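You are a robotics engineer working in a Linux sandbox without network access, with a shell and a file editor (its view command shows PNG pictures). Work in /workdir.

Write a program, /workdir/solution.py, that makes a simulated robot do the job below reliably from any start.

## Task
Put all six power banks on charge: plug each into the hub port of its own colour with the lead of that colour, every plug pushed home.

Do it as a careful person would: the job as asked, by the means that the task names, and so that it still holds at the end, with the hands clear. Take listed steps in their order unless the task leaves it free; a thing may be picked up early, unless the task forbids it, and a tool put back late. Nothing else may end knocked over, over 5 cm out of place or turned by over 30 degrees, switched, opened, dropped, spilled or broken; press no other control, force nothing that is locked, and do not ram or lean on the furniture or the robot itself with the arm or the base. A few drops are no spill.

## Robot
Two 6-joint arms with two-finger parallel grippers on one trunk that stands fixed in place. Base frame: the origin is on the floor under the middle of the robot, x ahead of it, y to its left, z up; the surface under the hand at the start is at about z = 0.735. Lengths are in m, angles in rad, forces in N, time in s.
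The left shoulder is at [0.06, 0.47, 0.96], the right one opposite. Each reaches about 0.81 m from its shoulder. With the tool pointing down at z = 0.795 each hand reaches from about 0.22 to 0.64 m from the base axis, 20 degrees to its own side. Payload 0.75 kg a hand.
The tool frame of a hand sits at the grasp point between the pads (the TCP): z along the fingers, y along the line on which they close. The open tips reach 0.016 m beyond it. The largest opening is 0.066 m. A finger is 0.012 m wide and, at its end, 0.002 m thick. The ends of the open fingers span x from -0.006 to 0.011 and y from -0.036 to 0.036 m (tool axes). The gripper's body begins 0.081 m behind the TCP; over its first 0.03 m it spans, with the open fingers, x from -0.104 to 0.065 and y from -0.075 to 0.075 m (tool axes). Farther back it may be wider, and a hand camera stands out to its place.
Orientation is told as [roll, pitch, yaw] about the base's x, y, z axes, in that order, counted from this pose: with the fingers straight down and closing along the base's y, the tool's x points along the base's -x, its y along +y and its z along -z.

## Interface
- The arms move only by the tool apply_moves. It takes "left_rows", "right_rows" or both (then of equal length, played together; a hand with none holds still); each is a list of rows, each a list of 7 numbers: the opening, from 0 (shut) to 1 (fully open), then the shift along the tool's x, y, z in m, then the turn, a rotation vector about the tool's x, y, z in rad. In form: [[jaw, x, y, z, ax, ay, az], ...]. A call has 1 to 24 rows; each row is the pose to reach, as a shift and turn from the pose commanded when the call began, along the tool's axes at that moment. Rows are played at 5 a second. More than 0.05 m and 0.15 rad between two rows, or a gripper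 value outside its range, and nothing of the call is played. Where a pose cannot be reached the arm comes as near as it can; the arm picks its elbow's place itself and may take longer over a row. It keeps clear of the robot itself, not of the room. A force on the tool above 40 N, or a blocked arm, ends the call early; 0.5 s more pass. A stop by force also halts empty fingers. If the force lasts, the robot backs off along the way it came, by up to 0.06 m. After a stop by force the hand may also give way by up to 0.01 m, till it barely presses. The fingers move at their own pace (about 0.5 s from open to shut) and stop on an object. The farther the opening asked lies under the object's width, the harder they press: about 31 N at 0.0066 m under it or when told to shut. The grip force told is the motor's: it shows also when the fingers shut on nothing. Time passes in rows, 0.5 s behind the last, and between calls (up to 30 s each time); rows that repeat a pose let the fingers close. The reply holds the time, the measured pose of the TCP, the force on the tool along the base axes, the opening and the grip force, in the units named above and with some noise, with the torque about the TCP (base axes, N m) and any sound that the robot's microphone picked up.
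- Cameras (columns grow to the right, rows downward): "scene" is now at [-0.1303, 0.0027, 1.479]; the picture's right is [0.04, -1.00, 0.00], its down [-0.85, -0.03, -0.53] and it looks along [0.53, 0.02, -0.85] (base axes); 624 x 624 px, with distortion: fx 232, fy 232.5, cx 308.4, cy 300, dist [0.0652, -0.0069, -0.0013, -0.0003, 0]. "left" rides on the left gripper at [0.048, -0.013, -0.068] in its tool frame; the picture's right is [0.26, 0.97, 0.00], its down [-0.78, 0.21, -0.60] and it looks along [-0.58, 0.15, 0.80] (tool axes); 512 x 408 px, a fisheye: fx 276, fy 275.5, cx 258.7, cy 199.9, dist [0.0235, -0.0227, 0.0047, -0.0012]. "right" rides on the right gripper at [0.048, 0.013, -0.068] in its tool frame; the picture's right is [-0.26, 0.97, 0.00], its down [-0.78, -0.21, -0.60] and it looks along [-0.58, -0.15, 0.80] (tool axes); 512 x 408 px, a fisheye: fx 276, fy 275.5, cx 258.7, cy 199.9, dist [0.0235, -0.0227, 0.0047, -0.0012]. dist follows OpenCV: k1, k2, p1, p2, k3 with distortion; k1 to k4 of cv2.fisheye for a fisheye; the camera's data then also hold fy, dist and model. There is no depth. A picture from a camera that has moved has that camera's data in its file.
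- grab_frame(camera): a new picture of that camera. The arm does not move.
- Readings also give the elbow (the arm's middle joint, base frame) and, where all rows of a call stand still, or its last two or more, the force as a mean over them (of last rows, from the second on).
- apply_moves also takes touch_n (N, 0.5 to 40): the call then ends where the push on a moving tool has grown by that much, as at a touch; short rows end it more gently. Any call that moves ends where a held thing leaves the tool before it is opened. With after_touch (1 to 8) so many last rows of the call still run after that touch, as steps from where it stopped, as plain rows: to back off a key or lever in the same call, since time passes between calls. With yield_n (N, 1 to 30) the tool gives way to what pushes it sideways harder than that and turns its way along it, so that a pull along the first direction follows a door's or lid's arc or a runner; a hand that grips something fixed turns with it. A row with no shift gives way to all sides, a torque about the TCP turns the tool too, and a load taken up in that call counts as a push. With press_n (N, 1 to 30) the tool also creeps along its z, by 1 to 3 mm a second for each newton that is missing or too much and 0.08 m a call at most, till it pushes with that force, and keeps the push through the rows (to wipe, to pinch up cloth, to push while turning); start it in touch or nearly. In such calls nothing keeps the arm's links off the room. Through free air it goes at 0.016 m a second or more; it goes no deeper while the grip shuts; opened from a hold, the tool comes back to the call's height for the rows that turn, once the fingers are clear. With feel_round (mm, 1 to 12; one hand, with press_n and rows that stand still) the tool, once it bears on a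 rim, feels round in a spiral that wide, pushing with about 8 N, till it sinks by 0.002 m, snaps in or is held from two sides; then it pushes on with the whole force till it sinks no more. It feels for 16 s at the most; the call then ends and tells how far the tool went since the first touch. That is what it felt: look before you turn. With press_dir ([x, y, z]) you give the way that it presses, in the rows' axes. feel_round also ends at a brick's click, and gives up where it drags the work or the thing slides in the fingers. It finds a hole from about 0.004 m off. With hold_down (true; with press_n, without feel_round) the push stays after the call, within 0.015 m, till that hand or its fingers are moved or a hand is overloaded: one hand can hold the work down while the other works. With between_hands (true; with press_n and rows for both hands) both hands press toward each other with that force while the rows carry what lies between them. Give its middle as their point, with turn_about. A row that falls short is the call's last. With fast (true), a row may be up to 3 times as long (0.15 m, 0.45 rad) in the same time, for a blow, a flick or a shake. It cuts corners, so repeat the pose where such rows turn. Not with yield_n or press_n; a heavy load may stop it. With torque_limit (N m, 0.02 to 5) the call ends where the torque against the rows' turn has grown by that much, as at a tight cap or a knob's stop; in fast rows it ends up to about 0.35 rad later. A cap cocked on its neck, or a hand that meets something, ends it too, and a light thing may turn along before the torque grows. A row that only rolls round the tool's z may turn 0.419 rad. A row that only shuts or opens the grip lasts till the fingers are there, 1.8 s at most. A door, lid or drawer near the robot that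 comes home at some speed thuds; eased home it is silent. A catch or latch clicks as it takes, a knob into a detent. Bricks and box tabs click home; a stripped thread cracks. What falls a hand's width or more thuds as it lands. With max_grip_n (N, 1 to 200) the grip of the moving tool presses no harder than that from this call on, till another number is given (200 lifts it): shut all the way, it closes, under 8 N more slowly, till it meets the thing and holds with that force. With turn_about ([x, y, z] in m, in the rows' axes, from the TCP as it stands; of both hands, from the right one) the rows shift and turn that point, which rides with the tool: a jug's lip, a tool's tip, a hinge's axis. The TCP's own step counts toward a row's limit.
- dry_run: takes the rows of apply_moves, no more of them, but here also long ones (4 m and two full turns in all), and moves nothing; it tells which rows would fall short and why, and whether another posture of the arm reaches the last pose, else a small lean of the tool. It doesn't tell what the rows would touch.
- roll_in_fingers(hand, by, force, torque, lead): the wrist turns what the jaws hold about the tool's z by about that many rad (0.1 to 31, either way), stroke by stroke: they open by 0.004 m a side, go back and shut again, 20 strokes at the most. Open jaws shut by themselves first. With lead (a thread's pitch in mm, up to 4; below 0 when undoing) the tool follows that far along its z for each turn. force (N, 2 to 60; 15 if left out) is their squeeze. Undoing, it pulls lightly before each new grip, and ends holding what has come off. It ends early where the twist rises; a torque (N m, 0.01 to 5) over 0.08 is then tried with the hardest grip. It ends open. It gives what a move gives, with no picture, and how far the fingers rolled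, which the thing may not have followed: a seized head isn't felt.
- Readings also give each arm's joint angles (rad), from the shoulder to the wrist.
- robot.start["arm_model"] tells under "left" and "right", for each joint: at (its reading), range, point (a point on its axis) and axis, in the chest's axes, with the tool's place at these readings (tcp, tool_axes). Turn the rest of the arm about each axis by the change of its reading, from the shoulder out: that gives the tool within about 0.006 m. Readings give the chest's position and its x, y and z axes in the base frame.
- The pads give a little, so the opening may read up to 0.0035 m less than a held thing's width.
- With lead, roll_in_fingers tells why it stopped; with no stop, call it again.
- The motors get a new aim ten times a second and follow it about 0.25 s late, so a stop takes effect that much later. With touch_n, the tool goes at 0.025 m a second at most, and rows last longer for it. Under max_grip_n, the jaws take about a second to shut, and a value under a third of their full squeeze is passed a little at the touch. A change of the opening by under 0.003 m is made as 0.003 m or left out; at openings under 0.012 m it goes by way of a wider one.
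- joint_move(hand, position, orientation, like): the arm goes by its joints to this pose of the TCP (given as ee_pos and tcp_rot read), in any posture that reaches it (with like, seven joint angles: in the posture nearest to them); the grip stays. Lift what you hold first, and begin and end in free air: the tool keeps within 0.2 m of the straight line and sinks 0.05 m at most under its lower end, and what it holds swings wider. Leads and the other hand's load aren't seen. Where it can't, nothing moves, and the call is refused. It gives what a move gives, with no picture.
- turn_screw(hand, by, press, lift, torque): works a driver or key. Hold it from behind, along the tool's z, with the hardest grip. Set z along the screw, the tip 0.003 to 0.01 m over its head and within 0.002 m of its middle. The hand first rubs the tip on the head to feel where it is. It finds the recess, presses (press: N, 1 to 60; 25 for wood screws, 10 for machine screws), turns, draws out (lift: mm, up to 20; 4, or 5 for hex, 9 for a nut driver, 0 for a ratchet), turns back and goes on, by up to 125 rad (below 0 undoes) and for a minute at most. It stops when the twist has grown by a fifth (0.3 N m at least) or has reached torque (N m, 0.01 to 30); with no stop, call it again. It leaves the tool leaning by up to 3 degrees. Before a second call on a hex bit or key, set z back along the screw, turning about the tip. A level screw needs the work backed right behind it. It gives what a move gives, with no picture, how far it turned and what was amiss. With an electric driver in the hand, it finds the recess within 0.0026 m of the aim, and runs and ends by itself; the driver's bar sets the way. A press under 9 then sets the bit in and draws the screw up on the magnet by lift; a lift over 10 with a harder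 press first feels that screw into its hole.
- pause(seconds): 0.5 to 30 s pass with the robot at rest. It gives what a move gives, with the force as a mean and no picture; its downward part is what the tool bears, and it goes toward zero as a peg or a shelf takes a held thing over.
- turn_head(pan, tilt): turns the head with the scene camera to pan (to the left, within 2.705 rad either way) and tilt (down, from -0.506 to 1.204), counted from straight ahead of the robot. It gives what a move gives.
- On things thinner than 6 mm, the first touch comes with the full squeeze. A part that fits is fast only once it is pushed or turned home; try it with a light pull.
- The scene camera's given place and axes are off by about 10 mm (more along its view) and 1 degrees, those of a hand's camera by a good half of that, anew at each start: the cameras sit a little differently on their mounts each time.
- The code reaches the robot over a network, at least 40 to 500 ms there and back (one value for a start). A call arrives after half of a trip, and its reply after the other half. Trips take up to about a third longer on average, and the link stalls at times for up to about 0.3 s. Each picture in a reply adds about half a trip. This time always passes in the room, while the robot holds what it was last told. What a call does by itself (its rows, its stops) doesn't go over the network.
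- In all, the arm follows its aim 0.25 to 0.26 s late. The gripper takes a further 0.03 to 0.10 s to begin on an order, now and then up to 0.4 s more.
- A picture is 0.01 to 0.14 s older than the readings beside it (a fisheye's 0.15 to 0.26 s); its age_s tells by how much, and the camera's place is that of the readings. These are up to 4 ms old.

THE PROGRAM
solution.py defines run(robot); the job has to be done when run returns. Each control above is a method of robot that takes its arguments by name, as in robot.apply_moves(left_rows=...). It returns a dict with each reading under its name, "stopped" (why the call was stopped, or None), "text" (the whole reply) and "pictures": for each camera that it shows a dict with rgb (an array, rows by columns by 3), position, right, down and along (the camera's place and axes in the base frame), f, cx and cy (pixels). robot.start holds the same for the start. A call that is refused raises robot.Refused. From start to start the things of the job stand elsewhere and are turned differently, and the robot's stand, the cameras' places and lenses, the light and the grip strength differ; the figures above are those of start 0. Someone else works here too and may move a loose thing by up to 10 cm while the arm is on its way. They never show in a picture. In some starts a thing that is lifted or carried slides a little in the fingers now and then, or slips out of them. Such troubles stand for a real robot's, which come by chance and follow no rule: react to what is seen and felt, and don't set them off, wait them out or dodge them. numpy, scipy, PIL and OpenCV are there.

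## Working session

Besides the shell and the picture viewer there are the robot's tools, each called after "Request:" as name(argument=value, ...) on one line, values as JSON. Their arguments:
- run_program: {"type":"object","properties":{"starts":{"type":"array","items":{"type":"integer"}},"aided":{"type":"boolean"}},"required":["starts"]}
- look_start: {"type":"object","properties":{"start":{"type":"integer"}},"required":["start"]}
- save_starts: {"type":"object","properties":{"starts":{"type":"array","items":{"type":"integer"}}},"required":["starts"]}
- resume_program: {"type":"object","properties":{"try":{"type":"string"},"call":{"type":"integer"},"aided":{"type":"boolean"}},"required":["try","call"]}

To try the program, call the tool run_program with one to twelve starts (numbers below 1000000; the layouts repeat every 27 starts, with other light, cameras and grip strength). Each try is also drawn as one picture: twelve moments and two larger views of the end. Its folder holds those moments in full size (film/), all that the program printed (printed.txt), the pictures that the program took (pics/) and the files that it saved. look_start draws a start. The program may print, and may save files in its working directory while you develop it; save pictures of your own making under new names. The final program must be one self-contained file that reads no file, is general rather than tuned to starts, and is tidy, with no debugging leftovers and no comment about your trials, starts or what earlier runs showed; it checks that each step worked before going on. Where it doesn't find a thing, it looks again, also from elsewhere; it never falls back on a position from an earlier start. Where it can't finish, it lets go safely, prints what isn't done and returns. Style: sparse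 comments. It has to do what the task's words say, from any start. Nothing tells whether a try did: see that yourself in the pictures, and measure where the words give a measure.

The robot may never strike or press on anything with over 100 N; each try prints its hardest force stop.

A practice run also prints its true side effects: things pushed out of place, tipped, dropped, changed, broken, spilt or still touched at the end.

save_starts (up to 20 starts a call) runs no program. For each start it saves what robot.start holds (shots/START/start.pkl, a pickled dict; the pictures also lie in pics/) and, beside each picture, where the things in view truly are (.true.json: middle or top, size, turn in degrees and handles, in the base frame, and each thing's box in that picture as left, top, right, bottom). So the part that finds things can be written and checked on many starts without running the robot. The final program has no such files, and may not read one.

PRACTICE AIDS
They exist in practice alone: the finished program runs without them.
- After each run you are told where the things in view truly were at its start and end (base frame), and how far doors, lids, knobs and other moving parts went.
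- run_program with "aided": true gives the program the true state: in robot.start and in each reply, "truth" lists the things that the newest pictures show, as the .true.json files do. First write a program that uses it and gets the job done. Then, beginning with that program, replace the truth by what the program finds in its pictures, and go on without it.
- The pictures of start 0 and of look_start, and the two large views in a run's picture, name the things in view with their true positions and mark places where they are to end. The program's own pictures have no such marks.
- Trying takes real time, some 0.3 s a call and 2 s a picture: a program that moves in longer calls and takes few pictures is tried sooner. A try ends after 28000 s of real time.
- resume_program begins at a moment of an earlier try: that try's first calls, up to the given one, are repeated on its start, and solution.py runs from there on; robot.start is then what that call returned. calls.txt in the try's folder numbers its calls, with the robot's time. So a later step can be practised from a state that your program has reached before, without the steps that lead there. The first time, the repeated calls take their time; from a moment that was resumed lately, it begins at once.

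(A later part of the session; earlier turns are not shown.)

```bash
cd /workdir; sed -n 280,368p src/g_job.py; cat src/h_run.py src/d_arm.py
```

```text
        wide = 0.04 if clearance([above(0.012)], 0.04, self.room(key))[0] > 0.008 else width + SPARE
        self.travel(arm, above(0.018) @ pose(-0.032 * EZ), wide, key)
        pic = shot(arm, 'mid')
        if on_table:
            self.hide_plugs(pic, self.station, self.room().plugs, 0.004)
            starts = [X] + [plug_guess(pic, colour, kind, at)[1] for at in thick_spots(pic, colour, put(X, -0.012 * EX), 0.035)]
            fits = [fit_plug(pic, key, start, (0.004, 0.004, 0.006, 0.05, 0.07, 0.08)) for start in starts if abs(wrap(heading(start) - heading(X))) < 0.3]
            fit = max(fits, key=lambda fit: fit.merit)
        else:
            fit = self.fit_seated(pic, key)[0]
        log(' mid %.2f %d' % (fit.share, fit.count), show(fit.pose))  #D
        if fit.share < 0.55 or fit.count < 20:
            raise Snag(f"the {name(key)} is not where it was")
        X = fit.pose
        if on_table:
            back = min((0.7, 0.55, 0.4, 0.82), key=lambda back: crowding(pic, key, X, back) + 0.03 * abs(back - 0.7))
        arm.move(above(0.024), above(0.012))
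        fit = fit_plug(shot(arm, 'near'), key, X, (0.003, 0.003, 0.003, 0.04, 0.05, 0.04))
        log(' near %.2f %d' % (fit.share, fit.count), show(fit.pose), back)  #D
        if fit.share < 0.5:
            raise Snag(f"lost sight of the {name(key)}")
        X = fit.pose
        arm.settle(above(0.01), 0.0015, 0.008, jaw=width + SPARE)
        arm.settle(above(0), 0.001, 0.007, step=0.005)
        log(' down', gap(above(0), arm.tool)[:3] * 1e3, arm.force)  #D
        fit = fit_plug(shot(arm, 'open'), key, X, (0.0012, 0.001, 0.001, 0.02, 0.02, 0.02))
        hold = inv(arm.tool) @ (fit.pose if fit.share > 0.55 else X)
        arm.open_to(0)
        log(' open %.2f %d' % (fit.share, fit.count), show(hold), 'width', arm.width, arm.grip)  #D
        if not -0.003 < arm.width - width < 0.0003:
            raise Snag(f"missed the {name(key)}")
        self.gripped = level_hold(hold, kind)
        return self.gripped

    def check_grip(self, arm, key):
        if arm.width < BODY[key[1]][1] - 0.004:
            self.guess[key] = arm.tool[:2, 3]
            raise Snag(f"the {name(key)} slipped out of the fingers")

    def carry(self, key, plan, hold):
        arm, loose = plan.arm, mate(key) not in self.home
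        start = arm.tool @ hold
        way = carry_way(arm, key, hold, start, plan.goal, self.room())
        if way is None:
            raise Snag(f"found no way for the {name(key)}")
        try:
            arm.move(*way[:-1], step=0.015)
        finally:
            self.guess[key] = arm.tool[:2, 3]
            if loose:
                trail = self.guess.get(mate(key), start[:2, 3]) - plan.goal[:2, 3]
                self.guess[mate(key)] = plan.goal[:2, 3] + trail * min(1, 0.24 / norm(trail))
        self.check_grip(arm, key)
        log(' carried', arm.force, arm.width)  #D

    def lay_down(self, arm, key, hold, X):
        arm.settle(moved(X @ inv(hold), 0.003 * EZ), 0.002, step=0.012)
        self.offered.discard(key)
        self.release(arm)
        self.guess[key] = X[:2, 3]

    def release(self, arm):
        arm.open_to(arm.width + 0.011)
        arm.move(arm.tool @ pose(-0.035 * EZ), step=0.012)

    def find_cord(self, key):
        """Pictures of a lead, its cord's line from this plug's end on, and how many points at the start are only guessed."""
        colour, kind = key
        from_mate = mate(key) in self.home and (key not in self.fresh or self.tugs[key] % 2)
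        if from_mate or key in self.fresh:
            X = self.station @ port(mate(key)) if from_mate else self.seen[key].pose
            starts, ways = [boot_end(X, 1 - kind if from_mate else kind)], [-X[:3, 0]]
            spot = (starts[0] + 0.04 * ways[0])[:2]
        elif colour in self.hint:
            spot = np.array(self.hint[colour][1:])
            ways = [rot(a * EZ)[0] for a in np.arange(24) * 15 * DEG]
            starts = [np.r_[spot, CORD_Z] + 0.015 * way for way in ways]
        else:
            raise Snag(f"did not find the {name(key)}")
        pics = [self.view(spot + shift, 0.17, 'cord') for shift in ((0.02, 0.06), (0.05, 0), (0.02, -0.06), (-0.03, 0))]
        line = follow_cord(pics, colour, starts, ways, CORD if from_mate else CORD / 2, self.edge)
        log('  cord', 'from mate' * from_mate, len(line), put(inv(self.station), line[::5]).round(3).tolist())  #D
        if len(line) < 8:
            raise Snag(f"could not follow the {COLOURS[colour]} cord")
        if not from_mate:
            return pics, line, 0
        guessed = round(CORD / LINK) + 1 - len(line)
        return pics, np.r_[line, line[-1] + np.outer(np.arange(1, guessed + 1), (line[-1] - line[-4]) * (1, 1, 0) / 3)][::-1], guessed



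def run(robot):
    job = Job(robot)
    job.work()
    job.finish()
    missing = [name(key) for key in KEYS if key not in job.home]
    print("Not plugged in: " + ", ".join(missing) if missing else "All six power banks are on charge.")


# ---------------------------------------------------------------- the arms

JOINTS = [0, 1, 3, 4, 5, 6]
FULL = 0.066


def between(A, B, t):
    return pose(A[:3, 3] + t * (B[:3, 3] - A[:3, 3]), A[:3, :3] @ rot(t * rotvec(A[:3, :3].T @ B[:3, :3])))


def steps(A, B, shift, turn):
    d = untwist(inv(A) @ B)
    n = int(max(1, np.ceil(norm(d[:3]) / shift), np.ceil(norm(d[3:]) / turn)))
    return [between(A, B, (k + 1) / n) for k in range(n)]


def gap(A, B):
    """The shift and the turn from one pose to another, along the base's axes."""
    return np.r_[B[:3, 3] - A[:3, 3], rotvec(B[:3, :3] @ A[:3, :3].T)]


def moved(T, by):
    return pose(T[:3, 3] + by, T[:3, :3])


def upright(p, yaw=0.0, tilt=0.0):
    """A tool pose with the fingers pointing down, leaning forward by `tilt`."""
    return pose(p, rot((0, 0, yaw)) @ rot((0, -tilt, 0)) @ DOWN)


def trace(poses, shift, turn):
    return [T for A, B in zip(poses, poses[1:]) for T in steps(A, B, shift, turn)]


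class Snag(Exception):
    """A step did not work."""


class Arm:
    """One arm.  Poses given to it are true ones; `skew` and `shift` tell how its readings differ from them."""

    def __init__(self, robot, hand):
        self.robot, self.hand, self.side = robot, hand, 1 if hand == "left" else -1
        start = robot.start
        model = start["arm_model"][hand]
        chest = pose(start["chest position"], np.array(start["chest axes"]).T)
        self.zero, self.range = np.array(model["at"])[JOINTS], np.array(model["range"])[JOINTS]
        self.points = put(chest, np.array(model["point"])[JOINTS])
        self.axes = np.array(model["axis"])[JOINTS] @ chest[:3, :3].T
        self.axes /= np.linalg.norm(self.axes, axis=1, keepdims=True)
        self.rest = chest @ pose(model["tcp"], Rotation.from_matrix(np.array(model["tool_axes"]).T).as_matrix())
        self.skew, self.shift, self.mount, self.jaw = np.eye(3), np.zeros(3), None, 1.0
        # By how much each joint trails its command when it last went down (row 0) or up (row 1).
        self.lags = np.array([[3, 26, 9, 0, 0, 0], [-4, 4, 0, 0, 0, 0]]) * 1e-3
        self.snaps = 0
        self.note(start)
        self.aim, self.lag, self.adrift = self.read, np.zeros(6), False

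    def reading(self, reply):
        return pose(reply[self.hand + "_ee_pos"], Rotation.from_euler("xyz", reply[self.hand + "_tcp_rot"]).as_matrix() @ DOWN)

    def note(self, reply):
        of = lambda name: reply[self.hand + "_" + name]
        self.read, self.width, self.grip = self.reading(reply), of("width"), of("grasp_force")
        self.snaps += "snap" in reply.get("text", "")
        self.force = np.array(reply.get(self.hand + "_mean force", of("ft_force")))
        q = np.array(of("joint angles"))[JOINTS]
        T, J = self.forward(q)
        weight = np.repeat([100.0, 3.0], 3)
        self.q = q + np.linalg.solve(J.T @ (weight[:, None] * J) + np.eye(6), J.T @ (weight * gap(T, self.read)))

    @property
    def tool(self):
        return pose(self.read[:3, 3] + self.shift, self.skew @ self.read[:3, :3])

    def as_read(self, T):
        return pose(T[:3, 3] - self.shift, self.skew.T @ T[:3, :3])

    def forward(self, q):
        """The tool's pose at these joint angles, and its Jacobian."""
        T, axes, points = np.eye(4), [], []
        for angle, point, axis in zip(q - self.zero, self.points, self.axes):
            axes.append(T[:3, :3] @ axis)
            points.append(put(T, point))
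            R = rot(axis * angle)
            T = T @ pose(point - R @ point, R)
        T = T @ self.rest
        return T, np.vstack([np.cross(axes, T[:3, 3] - np.array(points)).T, np.array(axes).T])

    def solve(self, goal, q):
        """Joint angles near q for a pose as read, and whether they reach it."""
        for _ in range(25):
            T, J = self.forward(q)
            miss = gap(T, goal)
            if norm(miss) < 2e-5:
                break
            step = np.linalg.solve(J.T @ J + 1e-5 * np.eye(6), J.T @ miss)
            q = np.clip(q + step / max(1, norm(step) / 0.4), *self.range.T)
        return q, norm(miss) < 1e-3

    def strain(self, poses):
        """How near each pose takes the arm to its limits: 0 at ease, 1 at a limit or where the wrist would flip."""
        T = np.array(poses)
        R, shoulder, elbow, wrist = self.skew.T @ T[:, :3, :3], *self.points[[1, 2, 4]]
        w = T[:, :3, 3] - self.shift - norm(self.rest[:3, 3] - wrist) * R[:, :, 2] - shoulder
        a, b, d = norm(elbow - shoulder), norm(wrist - elbow), np.linalg.norm(w, axis=1)
        rise = np.arcsin(w[:, 2] / d)
        upper = rise + np.arccos(np.clip((a * a + d * d - b * b) / (2 * a * d), -1, 1))
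        fore = rise - np.arccos(np.clip((b * b + d * d - a * a) / (2 * b * d), -1, 1))
        F = Rotation.from_euler("ZY", np.c_[np.arctan2(w[:, 1], w[:, 0]), -fore]).as_matrix()
        M = F.transpose(0, 2, 1) @ R[:, :, ::-1] * (1, 1, -1)
        twisted, bent, rolled = np.arctan2(M[:, 1, 0], -M[:, 2, 0]), np.arccos(np.clip(M[:, 0, 0], -1, 1)), np.arctan2(M[:, 0, 1], M[:, 0, 2])
        limits = ((d, a + b - 0.07, a + b - 0.006), (d, 0.2, 0.12), (upper, 0.3, 0.17), (bent, 0.5, 0.15), (bent, 1.9, 2.15),
                  (abs(twisted), 1.3, 2.5), (abs(rolled), 2.6, 2.97))
        return np.max([np.maximum((value - easy) / (end - easy), 0) for value, easy, end in limits], 0)

    def rows(self, aims, jaw):
        return [[float(jaw), *map(float, untwist(inv(self.aim) @ T))] for T in aims]

    def play(self, aims, jaw=None, **how):
        """Plays commanded poses."""
        self.jaw = self.jaw if jaw is None else min(1.0, jaw / FULL)
        aims = trace([self.aim] + aims, 0.048, 0.145)
        for k in range(0, len(aims), 24):
            part = aims[k:k + 24]
            self.reply = self.robot.apply_moves(**{self.hand + "_rows": self.rows(part, self.jaw)}, **how)
            self.note(self.reply)
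            short = self.reply["stopped"] or "out of reach" in self.reply["text"]
            self.aim = self.read if short else part[-1]
            self.lag = self.q - self.solve(self.aim, self.q)[0]
            if short:
                self.adrift = True
                log('   SHORT', txt(self))  #D
                raise Snag(f"the {self.hand} hand was stopped")

    def move(self, *goals, jaw=None, step=0.03, rest=1, **how):
        """Goes through the poses in straight lines, each joint's command leading by what its friction takes."""
        path = trace([self.read] + [self.as_read(G) for G in goals], step, 3.5 * step)
        q, q0, lag, way, aims = self.q, self.q, self.lag, np.full(6, -1), []
        anchor = q
        for T in path:
            q = self.solve(T, q)[0]
            going = abs(q - anchor) > 6e-4
            way, anchor = np.where(going, q > anchor, way), np.where(going, q, anchor)
            lag = np.where(way < 0, lag, self.lags[way, range(6)])
            aims.append(self.forward(q - lag)[0])
        self.play(aims + aims[-1:] * rest, jaw, **how)
        for j in np.flatnonzero(way[:3] >= 0):
            change = 0.7 * np.clip(self.lag[j] - lag[j], -0.02, 0.02)
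            self.lags[way[j], j] += change
            self.lags[1 - way[j], j] += change * ramp(norm(q - q0), 0.03, 0.3) * 0.5
        self.lags[0] = np.maximum(self.lags[0], self.lags[1])

    def settle(self, goal, within, blocked=1.0, **how):
        for _ in range(2):
            self.move(goal, **how)
            miss = norm(self.tool[:3, 3] - goal[:3, 3])
            if miss < within:
                break
            if miss > blocked:
                raise Snag(f"something is in the way of the {self.hand} hand")

    def swing(self, goal):
        """Goes by the joints through free air, into the posture that the arm began in."""
        T = self.as_read(goal)
        angles = Rotation.from_matrix(T[:3, :3] @ DOWN).as_euler("xyz")
        like = np.insert(self.solve(T, self.zero)[0], 2, 0.0)
        self.note(self.robot.joint_move(hand=self.hand, position=T[:3, 3].tolist(), orientation=angles.tolist(), like=like.tolist()))
        self.aim, self.adrift = T, False
        self.lag = self.q - self.solve(T, self.q)[0]

    def open_to(self, width, **how):
        self.play([self.aim] * 2, width, **how)

    def look(self, margin=2):
        reply = self.robot.grab_frame(camera=self.hand)
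        self.snaps += "snap" in reply["text"]
        pic = Picture(reply["pictures"][self.hand])
        if self.mount is not None:
            pic.cam = self.tool @ self.mount
            pic.hidden = finger_shadow(pic, self.mount, self.width, margin)
        return pic
```

```bash
cd /workdir; cat src/e_room.py src/f_plan.py src/c_ucord.py
```

```text
# ---------------------------------------------------------------- room for the hand

HUB = (((0, -0.186, -0.02), (0.161, 0.186, 0.057)), ((0.04, -0.18, 0.05), (0.161, 0.18, 0.092)))
PLATFORM = ((-1, -1, 0.7), (0.175, 1, 0.835))
Room = namedtuple("Room", "station plugs edge")


def lattice(lo, hi, spacing):
    return np.stack(np.meshgrid(*(np.linspace(a, b, int((b - a) / spacing) + 2) for a, b in zip(lo, hi))), -1).reshape(-1, 3)


def hand_points(width):
    """Points on the fingers, and points on the rest of the hand, in the tool's axes."""
    fingers = [finger_corner(width, side, which, z) for side in (1, -1) for which in ("front", "back", "front out", "back out")
               for z in np.linspace(TIP, -0.03, 6)]
    roots = lattice((-0.025, -width / 2 - 0.028, -0.06), (0.024, width / 2 + 0.028, -0.035), 0.02)
    bar = lattice((-0.04, -0.075, -0.15), (0.04, 0.075, -0.081), 0.03)
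    spine = lattice((-0.104, -0.035, -0.17), (0.07, 0.035, -0.081), 0.035)
    camera = lattice((0.035, -0.035, -0.08), (0.07, 0.035, -0.06), 0.025)
    return np.array(fingers), np.vstack([roots, bar, spine, camera])


def box_gap(P, lo, hi):
    return np.linalg.norm(np.maximum(np.maximum(lo - P, P - hi), 0), axis=-1) + np.minimum(np.maximum(lo - P, P - hi).max(-1), 0)


def plug_box(key):
    """The room that a plug in its port takes, down to what lies under it."""
    (x, y, z), (length, width, height) = port(key)[:3, 3], BODY[key[1]]
    return (x - length - BOOT[0] - 0.008, y - width / 2, z - 0.04), (x, y + width / 2, z + height / 2)


def clearance(poses, width, room):
    """For each tool pose, the hand's distance from the hub, its plugs and the platform, and but for the fingers from the table."""
    fingers, rest = (put_all(np.array(poses), P) for P in hand_points(width))
    local = put(inv(room.station), np.concatenate([fingers, rest], 1))
    gaps = [box_gap(local, *box).min(1) for box in HUB + tuple(map(plug_box, room.plugs))]
    return np.min(gaps + [box_gap(rest, *PLATFORM).min(1), rest[..., 2].min(1) - TABLE], 0)


# ---------------------------------------------------------------- choosing grips and ways

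CARRY = 0.08
STAND_OFF = 0.02
TILTS = (0.45, 0.55, 0.35, 0.65, 0.25, 0.12, 0.0)
SPARE = 0.012
Plan = namedtuple("Plan", "cost arm tilt turned goal docks")


def grip_pose(X, kind, tilt, turned=False, back=0.7):
    """The tool's pose for taking a plug by its narrow sides, the fingertips just clear of what it lies on."""
    tips = put(X, (-back * BODY[kind][0], 0, 0)) + (0.005 * np.sin(tilt) - 0.003) * EZ
    return upright(tips, heading(X) + np.pi * turned, tilt) @ pose(-TIP * EZ)


def usual_hold(kind, tilt, turned=False):
    return inv(grip_pose(pose(), kind, tilt, turned))


def effort(arm, poses, width, room):
    """The cost of working at each pose; infinite where the arm or the hand has too little room."""
    cost = arm.strain(poses) ** 2
    near = np.flatnonzero(cost < 0.72)
    gaps = np.zeros(len(cost))
    if len(near):
        gaps[near] = clearance(np.array(poses)[near], width, room)
    return np.where(gaps > 0.005, cost + ramp(gaps, 0.012, 0.005) * 0.5, np.inf)


def passable(arm, poses, width, room, margin):
    path = trace([poses[0], *poses], 0.015, 0.06)
    strain, gaps = arm.strain(path), clearance(path, width, room)
    return strain.max() < max(1, strain[0] + 0.05) and gaps.min() > min(margin, gaps[0] - 0.002, gaps[-1] - 0.002)


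def eased(arm, T, height):
    """The pose with its fingertips at least so high, drawn toward the shoulder or pushed from it where that is needed."""
    T = moved(T, max(0, TABLE + height + TIP - T[2, 3]) * EZ)
    inward = np.r_[arm.points[1][:2] - T[:2, 3], 0]
    options = [moved(T, t * inward / norm(inward)) for t in (0, 0.015, 0.03, 0.06, -0.03, -0.06)]
    return options[np.maximum(arm.strain(options), 0.6).argmin()]


def at_ease(arm, T):
    away = T[:2, 3] - arm.points[1][:2]
    return eased(arm, upright(T[:3, 3], np.arctan2(away[1], away[0]), 0), 0.15)


def free_way(arm, goal, width, room):
    """A way for the empty hand that stays above the leads."""
    here = arm.tool
    up, over = eased(arm, here, 0.13), eased(arm, goal, 0.13)
    ways = [[up, over, goal], [up, at_ease(arm, up), over, goal], [up, at_ease(arm, over), over, goal],
            [up, at_ease(arm, up), at_ease(arm, over), over, goal]]
    if norm(gap(here, goal)[:2]) < 0.03:
        ways.insert(0, [goal])
    return next((way for way in ways if passable(arm, [here] + way, width, room, 0.012)), None)


def carry_way(arm, key, hold, start, end, room):
    """Tool poses that draw a lead low and sideways along the front of the hub, so that its other end stays on the table."""
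    a, b = inv(room.station) @ start, inv(room.station) @ end
    spots = [a[:2, 3]]
    if a[0, 3] > -0.035 and abs(a[1, 3]) > 0.18:
        spots.append(np.array([-0.045, np.sign(a[1, 3]) * 0.24]))
    spots.append(np.array([min(b[0, 3], -0.045), b[1, 3]]))
    lengths = np.cumsum([0] + [norm(q - p) + 1e-6 for p, q in zip(spots, spots[1:])])
    marks = np.unique(np.r_[min(0.04, lengths[-1] / 3), lengths[1:], max(lengths[-1] - 0.07, lengths[-1] * 2 / 3)])
    points = np.c_[np.interp(marks, lengths, [p[0] for p in spots]), np.interp(marks, lengths, [p[1] for p in spots])]
    share = marks / lengths[-1]
    even = heading(a) + (heading(b) - heading(a)) * share
    ahead = np.sign(b[1, 3] - a[1, 3]) * np.minimum(1, 3 * np.minimum(share, 1 - share) + 0.5 * (share < 1) * (share > 0.5))
    width = BODY[key[1]][1]
    for veer in (1.0, 0.5, 0) if mate(key) not in room.plugs and abs(b[1, 3] - a[1, 3]) > 0.15 else (0,):
        for dip in (0, 0.2, 0.4):
            plugs = [room.station @ flat(x, y, max(CARRY, b[2, 3]), yaw + veer * turn) @ pose(R=rot((0, dip * (t < 1) * np.sign(-hold[0, 0]), 0)))
                     for (x, y), yaw, turn, t in zip(points, even, ahead, share)]
            way = [X @ inv(hold) for X in [moved(start, 0.02 * EZ)] + plugs + [end]]
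            if passable(arm, [start @ inv(hold)] + way, width, room, 0.008):
                return way
    return None


def stand_off(key, station):
    return station @ port(key) @ pose(-(BLADE[key[1]][0] + STAND_OFF) * EX)


def dock_effort(arm, key, hold, room):
    poses = [stand_off(key, room.station) @ inv(hold), room.station @ port(key) @ inv(hold)]
    return arm.strain(poses).max() ** 2 if np.isfinite(effort(arm, poses[:1], BODY[key[1]][1], room)[0]) and arm.strain(poses[1:])[0] < 0.85 else np.inf


def grips(arms, key, X, room, turned=False):
    kind = key[1]
    for arm in arms:
        costs = effort(arm, [grip_pose(X, kind, tilt, turned) for tilt in TILTS], BODY[kind][1] + SPARE, room)
        yield from ((cost, arm, tilt) for cost, tilt in zip(costs, TILTS) if np.isfinite(cost))


def plan_direct(arms, key, X, room):
    """One grip from the table to the port."""
    options = [(cost + 2 * dock_effort(arm, key, usual_hold(key[1], tilt), room) + 3 * (tilt - 0.45) ** 2, arm, tilt)
               for cost, arm, tilt in grips(arms, key, X, room)]
    goal = stand_off(key, room.station)
    for cost, arm, tilt in sorted(options, key=lambda option: option[0]):
        if np.isfinite(cost) and carry_way(arm, key, usual_hold(key[1], tilt), X, goal, room):
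            return Plan(cost, arm, tilt, False, goal, True)
    return None


def plan_relay(arms, key, X, room, taken):
    """A move to a free place on the table from which one grip reaches the port."""
    kind, width = key[1], BODY[key[1]][1] + SPARE
    grid = np.array([(x, y, yaw) for x in np.arange(-0.14, -0.035, 0.02) for y in np.arange(-0.34, 0.35, 0.02) for yaw in np.linspace(-1.5, 1.5, 7)])
    spots = np.array([room.station @ flat(x, y, BODY[kind][2] / 2, yaw) for x, y, yaw in grid])
    along = put_all(spots, np.outer([0.01, -0.02, -0.045], EX))
    free = np.linalg.norm(along[:, :, None, :2] - taken[None, None, :, :2], axis=-1).min((1, 2))
    cost = 3 * ramp(free, 0.045, 0.015) + 0.15 * grid[:, 2] ** 2 + 3 * np.linalg.norm(spots[:, :2, 3] - X[:2, 3], axis=1)
    cost += 2 * ramp(along[:, :, 0].min(1), room.edge + 0.05, room.edge + 0.015)
    ok = along[:, :, 0].min(1) > room.edge + 0.012
    if mate(key) in room.plugs:
        ok &= np.linalg.norm(along[:, 2] - put(room.station @ port(mate(key)), -0.06 * EX), axis=1) < 0.2
    spots, cost = spots[ok], cost[ok]
    onward = np.full(len(spots), np.inf)
    for arm in arms:
        for tilt in TILTS:
            docking = 2 * dock_effort(arm, key, usual_hold(kind, tilt), room) + 3 * (tilt - 0.45) ** 2
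            if np.isfinite(docking):
                onward = np.minimum(onward, docking + 1.5 * effort(arm, spots @ inv(usual_hold(kind, tilt)), width, room))
    ok = np.isfinite(onward)
    spots, cost, options = spots[ok], (cost + onward)[ok], []
    for turned in (False, True) if len(spots) else ():
        for first, arm, tilt in grips(arms, key, X, room, turned):
            total = cost + first + turned + (tilt - 0.35) ** 2 + effort(arm, spots @ inv(usual_hold(kind, tilt, turned)), width, room)
            options += [Plan(total[k], arm, tilt, turned, spots[k], False) for k in np.argsort(total)[:4] if np.isfinite(total[k])]
    for plan in sorted(options, key=lambda plan: plan.cost):
        if carry_way(plan.arm, key, usual_hold(kind, plan.tilt, plan.turned), X, plan.goal, room):
            return plan
    return None


def plan_tug(arms, key, line, room, taken, crowd):
    """Where to take a cord, and where to draw it so that the plug at the line's start comes to lie in the open.

    crowd: a cost for each point of the line.  Gives the arm, the point's number and the tool's poses.
    """
    options, boxes = [], [HUB[0]] + [plug_box(other) for other in room.plugs]
    pulls = np.array([(d * np.cos(a), d * np.sin(a), 0) for d in (0.04, 0.07, 0.1) for a in np.arange(24) * 15 * DEG])
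    for i in range(3, min(len(line) - 2, 30)):
        along, rod = line[i - 2] - line[i + 2], line[i] - line[0]
        if abs(along[2]) > 0.6 * norm(along) or line[i, 2] < TABLE:
            continue
        ends = line[i] + pulls
        trail = (line[0] - ends) * (1, 1, 0)
        trail /= np.linalg.norm(trail, axis=1, keepdims=True) + 1e-9
        plug = (ends + (norm(rod) + 0.015) * trail) * (1, 1, 0) + CORD_Z * EZ
        gaps = np.min([box_gap(put(inv(room.station), plug), *box) for box in boxes], 0)
        free = np.linalg.norm(plug[:, None, :2] - taken[None, :, :2], axis=-1).min(1)
        cost = 3 * ramp(gaps, 0.06, 0) + ramp(free, 0.04, 0.01) + 3 * ramp(plug[:, 0], room.edge + 0.05, room.edge)
        cost += 0.5 * (1 - trail @ room.station[:3, 0]) + 6 * i * LINK + crowd[i]
        ok = pulls @ rod > 0.2 * np.linalg.norm(pulls, axis=1) * norm(rod)
        if mate(key) in room.plugs:
            ok &= np.linalg.norm(ends - boot_end(room.station @ port(mate(key)), 1 - key[1]), axis=1) < CORD - i * LINK - 0.025
        tips = np.r_[line[i, :2], max(line[i, 2] - 0.01, TABLE - 0.002)]
        for k in np.flatnonzero(ok)[np.argsort(cost[ok])[:4]]:
            for arm in arms:
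                for turn, tilt in ((turn, tilt) for turn in (0, np.pi) for tilt in (0.3, 0, 0.55)):
                    G = upright(tips, np.arctan2(along[1], along[0]) + turn, tilt) @ pose(-TIP * EZ)
                    way = [G, moved(G, 0.006 * EZ), moved(G, 0.7 * pulls[k] + 0.006 * EZ), moved(G, pulls[k] + (CORD_Z + 0.012 - tips[2]) * EZ)]
                    strain = arm.strain(way).max()
                    if strain < 0.85:
                        options.append((cost[k] + strain ** 2, arm, i, way))
    for _, arm, i, way in sorted(options, key=lambda option: option[0]):
        if clearance(way[:1], 0.02, room)[0] > 0.005 and passable(arm, way, 0.004, room, 0.005):
            return arm, i, way
    return None


# ---------------------------------------------------------------- the cords

CORD = 0.25
CORD_Z = TABLE + 0.002
LINK = 0.005


def boot_end(X, kind):
    return put(X, -(BODY[kind][0] + BOOT[0]) * EX)


def follow_cord(pics, colour, starts, ways, length, edge):
    """The line of a cord in space, one point a link, from one of the starts on as far as the pictures agree on it."""
    rng, gains = np.random.default_rng(1), []
    for pic in pics:
        own = cv2.GaussianBlur(pic.maps[colour], (0, 0), 2.2)
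        broad = cv2.erode(pic.maps[colour], np.ones((15, 15)))
        covered = cv2.dilate(np.delete(pic.maps, colour, 0).max(0), np.ones((3, 3)))
        gains.append(np.maximum(np.minimum(own / 0.8, 1) - 0.5 * cv2.dilate(broad, np.ones((15, 15))), 0.3 * covered))
    paths, ways, score = np.array(starts)[:, None], np.array(ways), np.zeros(len(starts))
    best = (0.0, paths[0])
    for _ in range(int(length / LINK)):
        parent = np.arange(6000) % len(paths)
        bend = rng.normal(size=(len(parent), 3)) * (0.17, 0.17, 0.1)
        way = ways[parent] + bend
        way /= np.linalg.norm(way, axis=1, keepdims=True)
        tip = paths[parent, -1] + LINK * way
        tip[:, 2] = np.where(tip[:, 0] > edge - 0.005, np.maximum(tip[:, 2], CORD_Z), tip[:, 2])
        shown = np.array([np.where(pic.sees(uv), pic.lookup(gain, uv), np.nan) for pic, gain in zip(pics, gains) for uv in [pic.pixels(tip)]])
        count = np.isfinite(shown).sum(0)
        match = (np.nansum(np.sqrt(shown), 0) / np.maximum(count, 1)) ** 4 * (1 - way[:, 2] ** 2)
        lifted = 0.1 * ramp(tip[:, 2] - CORD_Z, 0, 0.01) + ramp(tip[:, 2] - TABLE, 0.09, 0.2)
        value = score[parent] + (match - 0.2) * np.minimum(count / 2, 1) ** 2 - 0.03 - 1.2 * (bend ** 2).sum(1) - lifted
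        order = np.argsort(-value)
        keep = order[np.sort(np.unique(np.rint(tip[order] / 0.0015), axis=0, return_index=True)[1])[:500]]
        paths, score = np.concatenate([paths[parent[keep]], tip[keep, None]], 1), value[keep]
        ways = (paths[:, -1] - paths[:, -2]) / LINK
        if score[0] > best[0]:
            best = (score[0], paths[0])
    return best[1]


def cord_crowding(pics, line):
    """For each point of a cord, a cost for what else lies where the fingers would go, and for not being seen."""
    across = np.cross(np.gradient(line, axis=0), EZ)
    across /= np.linalg.norm(across, axis=1, keepdims=True) + 1e-9
    beside = line[:, None] + np.r_[-0.014:-0.0055:0.001, 0.006:0.0145:0.001][:, None] * across[:, None]
    busy = np.mean([pic.lookup(pic.maps.max(0), pic.pixels(beside)).mean(1) + 0.1 * ~pic.sees(pic.pixels(line)) for pic in pics], 0)
    return 8 * gaussian_filter1d(busy, 1.5)
```

```bash
cd /workdir; cat src/c_station.py src/c_tplug.py xlib.py dev.py summ.py
```

```text
# ---------------------------------------------------------------- the station
# Its frame: on the table under the middle of the hub's front, x into the hub, y to the left.

PORT_Y = 0.154 - 0.056 * np.arange(6)
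PORT_Z = 0.028
BANK_Y = PORT_Y - 0.028
BANK_X, BANK_Z, BANK_TOP = 0.0504, 0.074, 0.0864


def station_from_afar(pic):
    """The station's pose to about a centimetre, from the row of coloured banks and patches."""
    cell = 0.003
    xs, ys = np.arange(0.1, 1.0, cell), np.arange(-0.6, 0.6, cell)
    maps = pic.maps[:WHITE]
    layers = []
    for z, spots in ((BANK_TOP, [(x, y, k) for k in range(WHITE) for x in (0.055, 0.075, 0.1, 0.125, 0.14) for y in BANK_Y[k:k + 1]]),
                     (PORT_Z, [(0, PORT_Y[k] + d, k) for k in range(WHITE) for d in (-0.011, 0.011)])):
        layers.append(([cv2.GaussianBlur(pic.from_above(m, xs, ys, TABLE + z)[0], (0, 0), 1.2) for m in maps], spots))
    pad, best = 75, (0, None)
    for yaw in np.arange(-40, 40.1, 1.5) * DEG:
        score = np.zeros((WHITE, len(xs) - 2 * pad, len(ys) - 2 * pad), np.float32)
        for images, spots in layers:
            for x, y, k in spots:
                i, j = np.rint(rot((0, 0, yaw))[:2, :2] @ (x, y) / cell).astype(int) + pad
                score[k] += images[k][i:i + score.shape[1], j:j + score.shape[2]] / 7
        total = np.sqrt(score).mean(0)
        i, j = np.unravel_index(total.argmax(), total.shape)
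        if total[i, j] > best[0]:
            best = (total[i, j], flat(xs[i + pad], ys[j + pad], TABLE, yaw))
    return best


TINTS = np.array([[1, -0.55, -0.55], [0.4, 0.5, -1.1], [-0.7, 1.1, -0.4], [-0.6, -0.3, 1], [1, -1, 0.2], [0.2, 0.3, 0.5]])


def port_edges():
    E = Edges()
    for k in range(6):
        for centre, half, counts, cut, sign, group, part in (
                ((0, PORT_Y[k], PORT_Z), (0.017, 0.0137), (9, 7), 0.003, 1, 1, 0),
                ((-0.0003, PORT_Y[k], PORT_Z), (0.0073, 0.0034), (5, 2), 0.001, -1, 2 + k, 0),
                ((BANK_X, BANK_Y[k], BANK_Z), (0.0053, 0.0025), (4, 2), 0.0008, -1, 8 + k, 1 + k)):
            for out, along, a, b, count in ((EZ, EY, half[1], half[0], counts[0]), (EY, EZ, half[0], half[1], counts[1])):
                for side in (1, -1):
                    mid = centre + side * a * out
                    E.add(mid - (b - cut) * along, mid + (b - cut) * along, count, side * out, sign * TINTS[k], group, part)
    return E.array()


PORT_EDGES = port_edges()


def station_edges(M, shifts, filled):
    """The edges of the patches, of the ports that aren't filled, of the banks and of the hub's front corners."""
    eye, banks, hub = inv(M)[:3, 3], Edges(), Edges()
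    ray = PORT_EDGES[:, :3] - eye
    ports = PORT_EDGES[(ray[:, 0] > 0.25 * np.linalg.norm(ray, axis=1)) & ~np.isin(PORT_EDGES[:, 12], [2 + 6 * kind + k for k, kind in filled])]
    for k in np.flatnonzero(abs(BANK_Y - eye[1]) < 0.13):
        banks.add_box(eye, (BANK_X, BANK_Y[k] - 0.0115, 0.05), (0.146, BANK_Y[k] + 0.0115, BANK_TOP), 0.0033, 0.007, TINTS[k], 14, 1 + k)
    hub.add_box(eye, (0, -0.185, 0), (0.16, 0.185, 0.05), 0.0025, 0.005, (-0.33, -0.33, -0.33), 15)
    banks, hub = banks.array(), hub.array()
    E = np.vstack([ports, banks[(banks[:, 2] > 0.081) | (banks[:, 2] > 0.072) & (banks[:, 0] < 0.06)],
                   hub[(hub[:, 0] < 0.035) & (abs(hub[:, 4]) < 0.1) & (hub[:, 2] > 0.003)]])
    E[:, 1] += np.r_[0, shifts][E[:, 13].astype(int)]
    return E


def station_search(pic, S, pivot, sigma):
    """The station's pose in a hand camera's picture, roughly, from its colours."""
    spots, colour, sign = [], [], []
    for k in range(6):
        on = [(0, PORT_Y[k] + y, PORT_Z + z) for y, z in ((-0.012, 0.009), (0.012, 0.009), (-0.012, -0.009), (0.012, -0.009))]
        on += [(BANK_X, BANK_Y[k] + y, BANK_Z + 0.007) for y in (-0.007, 0.007)] + [(x, BANK_Y[k], BANK_TOP) for x in (0.06, 0.138)]
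        off = [(0, PORT_Y[k] + y, PORT_Z + z) for y, z in ((-0.023, 0), (0.023, 0), (0, 0.02))]
        off += [(BANK_X - 0.003, BANK_Y[k], BANK_Z - 0.018)]
        spots, colour, sign = spots + on + off, colour + [k] * 12, sign + [1] * 8 + [-0.5] * 4
    spots, colour, sign = np.array(spots), np.array(colour), np.array(sign)
    maps = {k: np.array([cv2.GaussianBlur(m, (0, 0), k) ** (0.5 if k > 3 else 1) for m in pic.maps]) for k in (9, 5, 2)}

    def score(T, k):
        uv = pic.project(put_all(inv(pic.cam) @ T, spots))
        u, v = np.clip(np.rint(uv[..., 0]).astype(int), 0, pic.w - 1), np.clip(np.rint(uv[..., 1]).astype(int), 0, pic.h - 1)
        value = np.where(pic.sees(uv), maps[k][colour, v, u], 0.3)
        return (value * (sign if k < 9 else sign > 0)).sum(1) / 48

    return search(score, S, pivot, sigma, (9, 9, 5, 5, 5, 2, 2, 2))


# ---------------------------------------------------------------- the plugs
# A plug's frame: in the middle of the face that the blade stands on, x along the blade, z out of a broad side.

WIDE, NARROW = 0, 1
BODY = np.array([(0.028, 0.016, 0.008), (0.024, 0.012, 0.008)])
BLADE = np.array([(0.0088, 0.0124, 0.0044), (0.0064, 0.0084, 0.0025)])
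BOOT = [0.008, 0.0032, 0.00225]
ROUND = 0.0012
PLUG_TINTS = np.r_[TINTS[:WHITE], [[-0.5, 0.1, 1.2]]]


def name(key):
    return f"{('wide', 'narrow')[key[1]]} {COLOURS[key[0]]} plug"


def mate(key):
    return key[0], 1 - key[1]


def port(key):
    colour, kind = key
    return pose((0, PORT_Y[colour], PORT_Z) if kind == WIDE else (BANK_X, BANK_Y[colour], BANK_Z))


def plug_edges(kind, colour, M, lit=False, bare=True):
    eye, E, tint = inv(M)[:3, 3], Edges(), PLUG_TINTS[colour]
    body, blade = BODY[kind], BLADE[kind]
    E.add_box(eye, body * (-1, -0.5, -0.5), body * (0, 0.5, 0.5), ROUND, 0.0015, tint, 1, lit=lit)
    if bare:
        E.add_box(eye, blade * (0, -0.5, -0.5), blade * (1, 0.5, 0.5), 0.0003, 0.0015, (0, 0, 0), 2)
    for side in (1, -1):
        out = side * np.cross(EX, eye) / (norm(eye[1:]) + 1e-9)
        E.add(-(body[0] + 0.001) * EX + BOOT[1] * out, -(body[0] + BOOT[0]) * EX + BOOT[2] * out, 6, out, tint * (not lit), 3)
    E = E.array()
    # Drop points that lie in front of another part of the plug, or behind it.
    ray = E[:, :3] - eye
    line = E[:, None, :3] + (ray / np.linalg.norm(ray, axis=1, keepdims=True))[:, None] * np.linspace(-0.03, 0.03, 61)[:, None]
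    x, y, z = line[..., 0], abs(line[..., 1]), abs(line[..., 2])
    pad = 0.0006
    in_body = ((x < pad) & (x > -body[0] - pad) & (y < body[1] / 2 + pad) & (z < body[2] / 2 + pad)).any(1)
    in_boot = ((x < -body[0]) & (x > -body[0] - 2 * BOOT[0]) & (np.hypot(y, z) < BOOT[1] + pad)).any(1)
    return E[np.where(E[:, 12] == 1, ~in_boot, ~in_body)]


def lying(x, y, yaw, kind):
    """A plug flat on the table, with the middle of its body at x, y."""
    return flat(x, y, TABLE + BODY[kind][2] / 2, yaw) @ pose(BODY[kind][0] / 2 * EX)


def plug_probes(kind, colour, M, gap):
    """Points that must show the plug's colour (+1) and points that must not (-1), with weights."""
    E = plug_edges(kind, colour, M)
    rim = E[E[:, 12] != 2]
    core = [(-t * BODY[kind][0], 0, 0) for t in (0.3, 0.5, 0.7)] + [(-BODY[kind][0] - t * BOOT[0], 0, 0) for t in (0.3, 0.6, 0.9, 1.2)]
    on, off = np.r_[rim[:, :3] - gap * rim[:, 6:9], np.repeat(core, 3, 0)], rim[:, :3] + gap * rim[:, 6:9]
    return np.r_[on, off], np.r_[np.full(len(on), 1 / len(on)), np.full(len(off), -1 / len(off))]


def colour_score(pic, image, P, weights):
    uv = pic.pixels(P)
    shade = cv2.remap(image, uv[..., 0].astype(np.float32), uv[..., 1].astype(np.float32), cv2.INTER_LINEAR)
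    return np.where(pic.sees(uv), shade, 0.5 - 0.15 * np.sign(weights)) @ weights


def thick_spots(pic, colour, centre, radius):
    """Places on the table where the colour lies thicker than a cord."""
    cell = 0.001
    xs, ys = (np.arange(c - radius, c + radius, cell) for c in centre[:2])
    top, seen = pic.from_above(pic.maps[colour], xs, ys, TABLE + 0.005)
    top = top * seen
    fill = cv2.GaussianBlur(cv2.blur(top, (11, 11)), (0, 0), 3)
    broad = cv2.dilate(cv2.blur(top, (35, 35)), np.ones((25, 25))) > 0.9
    spots = []
    for i, j in sorted(np.argwhere((fill > 0.45) & ~broad & (fill == cv2.dilate(fill, np.ones((15, 15))))), key=lambda p: -fill[p[0], p[1]]):
        spot = np.array([xs[i], ys[j]])
        if all(norm(spot - other) > 0.012 for other in spots):
            spots.append(spot)
    return spots[:5]


def plug_guess(pic, colour, kind, spot):
    """The score and the pose on the table that best explain the colour near a spot."""
    def tried(x, y, yaw, span):
        X = lying(x, y, yaw, kind)
        P, weights = plug_probes(kind, colour, inv(pic.cam) @ X, 0.0013)
        grid = np.array([(a, b, 0) for a in np.linspace(-span, span, 7) for b in np.linspace(-span, span, 7)])
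        scores = colour_score(pic, pic.maps[colour], put(X, P) + grid[:, None], weights)
        k = scores.argmax()
        return scores[k], x + grid[k, 0], y + grid[k, 1], yaw

    rough = sorted((tried(*spot, yaw, 0.0048) for yaw in np.arange(0, 360, 15) * DEG), reverse=True)
    score, x, y, yaw = max(tried(x, y, yaw + d * DEG, 0.0018) for _, x, y, yaw in rough[:3] for d in (-5, 0, 5))
    return score, lying(x, y, yaw, kind)


def fit_plug(pic, key, X, sigma, starts=(), blade=True):
    """The best fit from each of the starts, and from a little nearer and farther along the line of sight."""
    colour, kind = key
    views = [(pic, pic.cam, lambda M: plug_edges(kind, colour, M, colour == WHITE, blade))]
    fit = lambda start: Fit(views, X, X @ pose((-0.6 * BODY[kind][0], 0, 0)), np.array(sigma), (5, 3, 2, 1.5), start=start, groups=3, grow=0.25)
    best = max(map(fit, starts or [X]), key=lambda fit: fit.merit)
    ray = best.pose[:3, 3] - pic.cam[:3, 3]
    others = [fit(pose(t * ray) @ best.pose) for t in (-0.04, 0.04)] if best.share < 0.9 else []
    return max([best] + others, key=lambda fit: fit.merit)


import pickle, traceback
np.set_printoptions(suppress=True,linewidth=250,precision=1)
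PLAYS=[]; CALLS=[0]; SHOTS=[]; LIMIT=[14]; JOB=[None]
def log(*a): print(*a)
class Rec:
    def __init__(s,r): s.r=r; s.start=r.start; s.Refused=r.Refused
    def __getattr__(s,name):
        f=getattr(s.r,name)
        def g(**kw):
            CALLS[0]+=1; return f(**kw)
        return g
def show(T): return '%s %s'%(T[:3,3]*1e3,rotvec(T)/DEG)
def shot(a,tag,margin=2):
    p=a.look(margin); j=JOB[0]
    SHOTS.append(dict(tag=tag,n=CALLS[0],hand=a.hand,cam=p.cam,tool=a.tool,read=a.read,mount=a.mount,width=a.width,lens=(p.f,p.c,p.k),S=j.station,home=set(j.home),offered=set(j.offered),told=p.told))
    print('[%d]'%CALLS[0],end='')
    return p
def txt(a): return [l for l in a.reply['text'].split('\n') if not l.startswith(('left_','right_','chest','head','time','left j','right j'))]
_play=Arm.play
def play(self,aims,jaw=None,**how):
    try: _play(self,aims,jaw,**how)
    finally:
        r=self.reply; h=self.hand
        PLAYS.append(dict(n=CALLS[0],hand=h,aim=self.aim,read=self.read,q=self.q,lag=self.lag,force=self.force,ft=r[h+'_ft_force'],torque=r[h+'_torque'],J=self.forward(self.q)[1],raw=r[h+'_joint angles'],text=txt(self),last=aims[-3:],keys=[k for k in r if 'mean' in k]))
Arm.play=play
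def run(robot):
    job=JOB[0]=Job(Rec(robot))
    try: job.work(); job.finish()
    except Exception: traceback.print_exc(file=__import__('sys').stdout)
    finally:
        pickle.dump(SHOTS,open('shots.pkl','wb')); pickle.dump(PLAYS,open('plays.pkl','wb'))
        print(' '*2300); print('RESULT',len(job.home),'home; tries',sum(job.tries.values()),'missing',' '.join(COLOURS[k[0]][0]+'WN'[k[1]] for k in KEYS if k not in job.home))
import glob,pickle,json,sys,os
src=''.join(open(f).read() for f in sorted(glob.glob('/workdir/src/*.py')))
open('/workdir/tmp/all.py','w').write(src)
exec(compile(src,'/workdir/tmp/all.py','exec'))
def loadpic(path):
    d=json.load(open(path.replace('.png','.json'))); d['rgb']=cv2.imread(path)[:,:,::-1].copy(); return Picture(d)
from mont import mont
np.set_printoptions(suppress=True,linewidth=200,precision=3)
def topic(d):
    p=Picture(dict(rgb=d['rgb'],f=d['lens'][0][0],fy=d['lens'][0][1],cx=d['lens'][1][0],cy=d['lens'][1][1],dist=d['lens'][2],model='fisheye',position=d['cam'][:3,3],right=d['cam'][:3,0],down=d['cam'][:3,1],along=d['cam'][:3,2]))
    if d.get('mount') is not None: p.hidden=finger_shadow(p,d['mount'],d['width'],2)
    return p
def log(*a): print(*a)
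def show(T): return '%s %s'%(T[:3,3]*1e3,rotvec(T)/DEG)
def shots(run):
    if isinstance(run,int): run=sorted(glob.glob('/workdir/runs/%03d_*'%run))[0]
    elif not run.startswith('/'): run=sorted(glob.glob('/workdir/runs/'+run+'*'))[0]
    L=pickle.load(open(run+'/shots.pkl','rb')); out={}
    F=sorted([f for f in glob.glob(run+'/pics/*.png') if 'scene' not in f],key=lambda f:int(os.path.basename(f).split('_')[0]))[-len(L):]
    for d,f in zip(L,F):
        assert d['hand'] in os.path.basename(f)
        d['file']=f; out[d['n']]=d
    return out
def getpic(d):
    if 'rgb' not in d: d['rgb']=cv2.imread(d['file'])[:,:,::-1].copy()
    return topic(d)

def sheet(S,ns,out,cols=3,scale=0.8,crop=None,over=None):
    ims=[]
    for n in ns:
        d=S[n]; p=getpic(d); im=d['rgb'].copy()
        if over: im=over(d,p,im)
        im=np.ascontiguousarray(im[::-1,::-1])
        if crop: im=im[crop[1]:crop[3],crop[0]:crop[2]]
        im=cv2.resize(np.ascontiguousarray(im),None,fx=scale,fy=scale,interpolation=cv2.INTER_CUBIC if scale>1 else cv2.INTER_AREA)
        cv2.putText(im,'%d %s'%(n,d['tag']),(3,14),0,0.5,(0,255,255),1); ims.append(im)
    mont(ims,out,cols,1.0,flip=False)
import sys,re,glob
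def summ(f,only=False):
    out=[]; line=''; al=0; pushes=[]; gl=0
    def flush():
        nonlocal line,al,pushes
        if al: line+=' al%d'%al; al=0
        if pushes: line+=' push<%s,%s>%s'%(pushes[-1][0],pushes[-1][1],'*' if any(p[2] for p in pushes) else ''); pushes=[]
    for l in open(f):
        calls=re.findall(r'\[(\d+)\]',l); t=re.sub(r'^(\[\d+\])+','',l).strip()
        if calls: n=calls[-1]
        if t.startswith('PLAN'):
            m=re.match(r'PLAN (\w+) (\w+) plug cost (\S+) (\w+) (\S+) (\w+) (dock|\S)',t); line+='[%s] %s%s c%s %s %s%s%s:'%(n,m[2][0],m[1][0].upper(),m[3],m[4][0],m[5],' T'*(m[6]=='True'),'' if m[7]=='dock' else ' RELAY')
        elif t.startswith(('mid','near','open')): line+=' '+t[0]+(t.split()[1][1:] if t.split()[1][0]=='0' else '1')
        elif re.match(r'al\d',t):
            if pushes: flush()
            al+=1
        elif t.startswith('push'):
            m=re.match(r'push (\S+) \[ *(\S+)',t); pushes.append((m[1],m[2],'snap' in t))
        elif t.startswith('seat'):
            flush(); m=re.search(r'p (\d+) (\S+) \[ *(\S+)',t); line+=' seat(%s,%s,%s)'%(m[1],m[2],m[3])
        elif t.startswith(('HOME','STEP')):
            flush(); w=t.split(); out.append(line+' '+w[0]+' '+w[2][0]+w[1][0].upper()); line=''
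        elif 'ing again' in t or 'Traceback' in t or 'Error' in t or t.startswith('NOTE'):
            flush(); out.append(line+' !! [%s] '%n+t.replace('; trying again','')); line=''
        elif t.startswith(('TUG','AGAIN')): w=t.split(); line+='[%s] %s %s%s %s'%(n,w[0],w[2][0],w[1][0].upper(),' '.join(w[4:6]))
        elif t.startswith('tug'): line+=' '+' '.join(t.split()[1:5])
        elif t.startswith('CHECKED'): out.append(line+' '+t); line=''
        elif t.startswith('SHORT'): flush(); line+=' '+t[:70]
        elif t.startswith('RESULT'): out.append(t)
        if 'SLID' in t: line+=' SLID'
    for l in out:
        if not only or not re.search(r'^\[\d+\] \w\w c\S+ \w \S+: m\S+ n\S+ o\S+ al\d push<[^>]*>\* seat\([^)]*\) HOME',l): print(l)
if __name__=='__main__':
    only='-q' in sys.argv
    for a in sys.argv[1:]:
        for d in sorted(glob.glob('runs/'+a+('*' if '_' not in a else ''))): print('==',d[5:]); summ(d+'/printed.txt',only)
```

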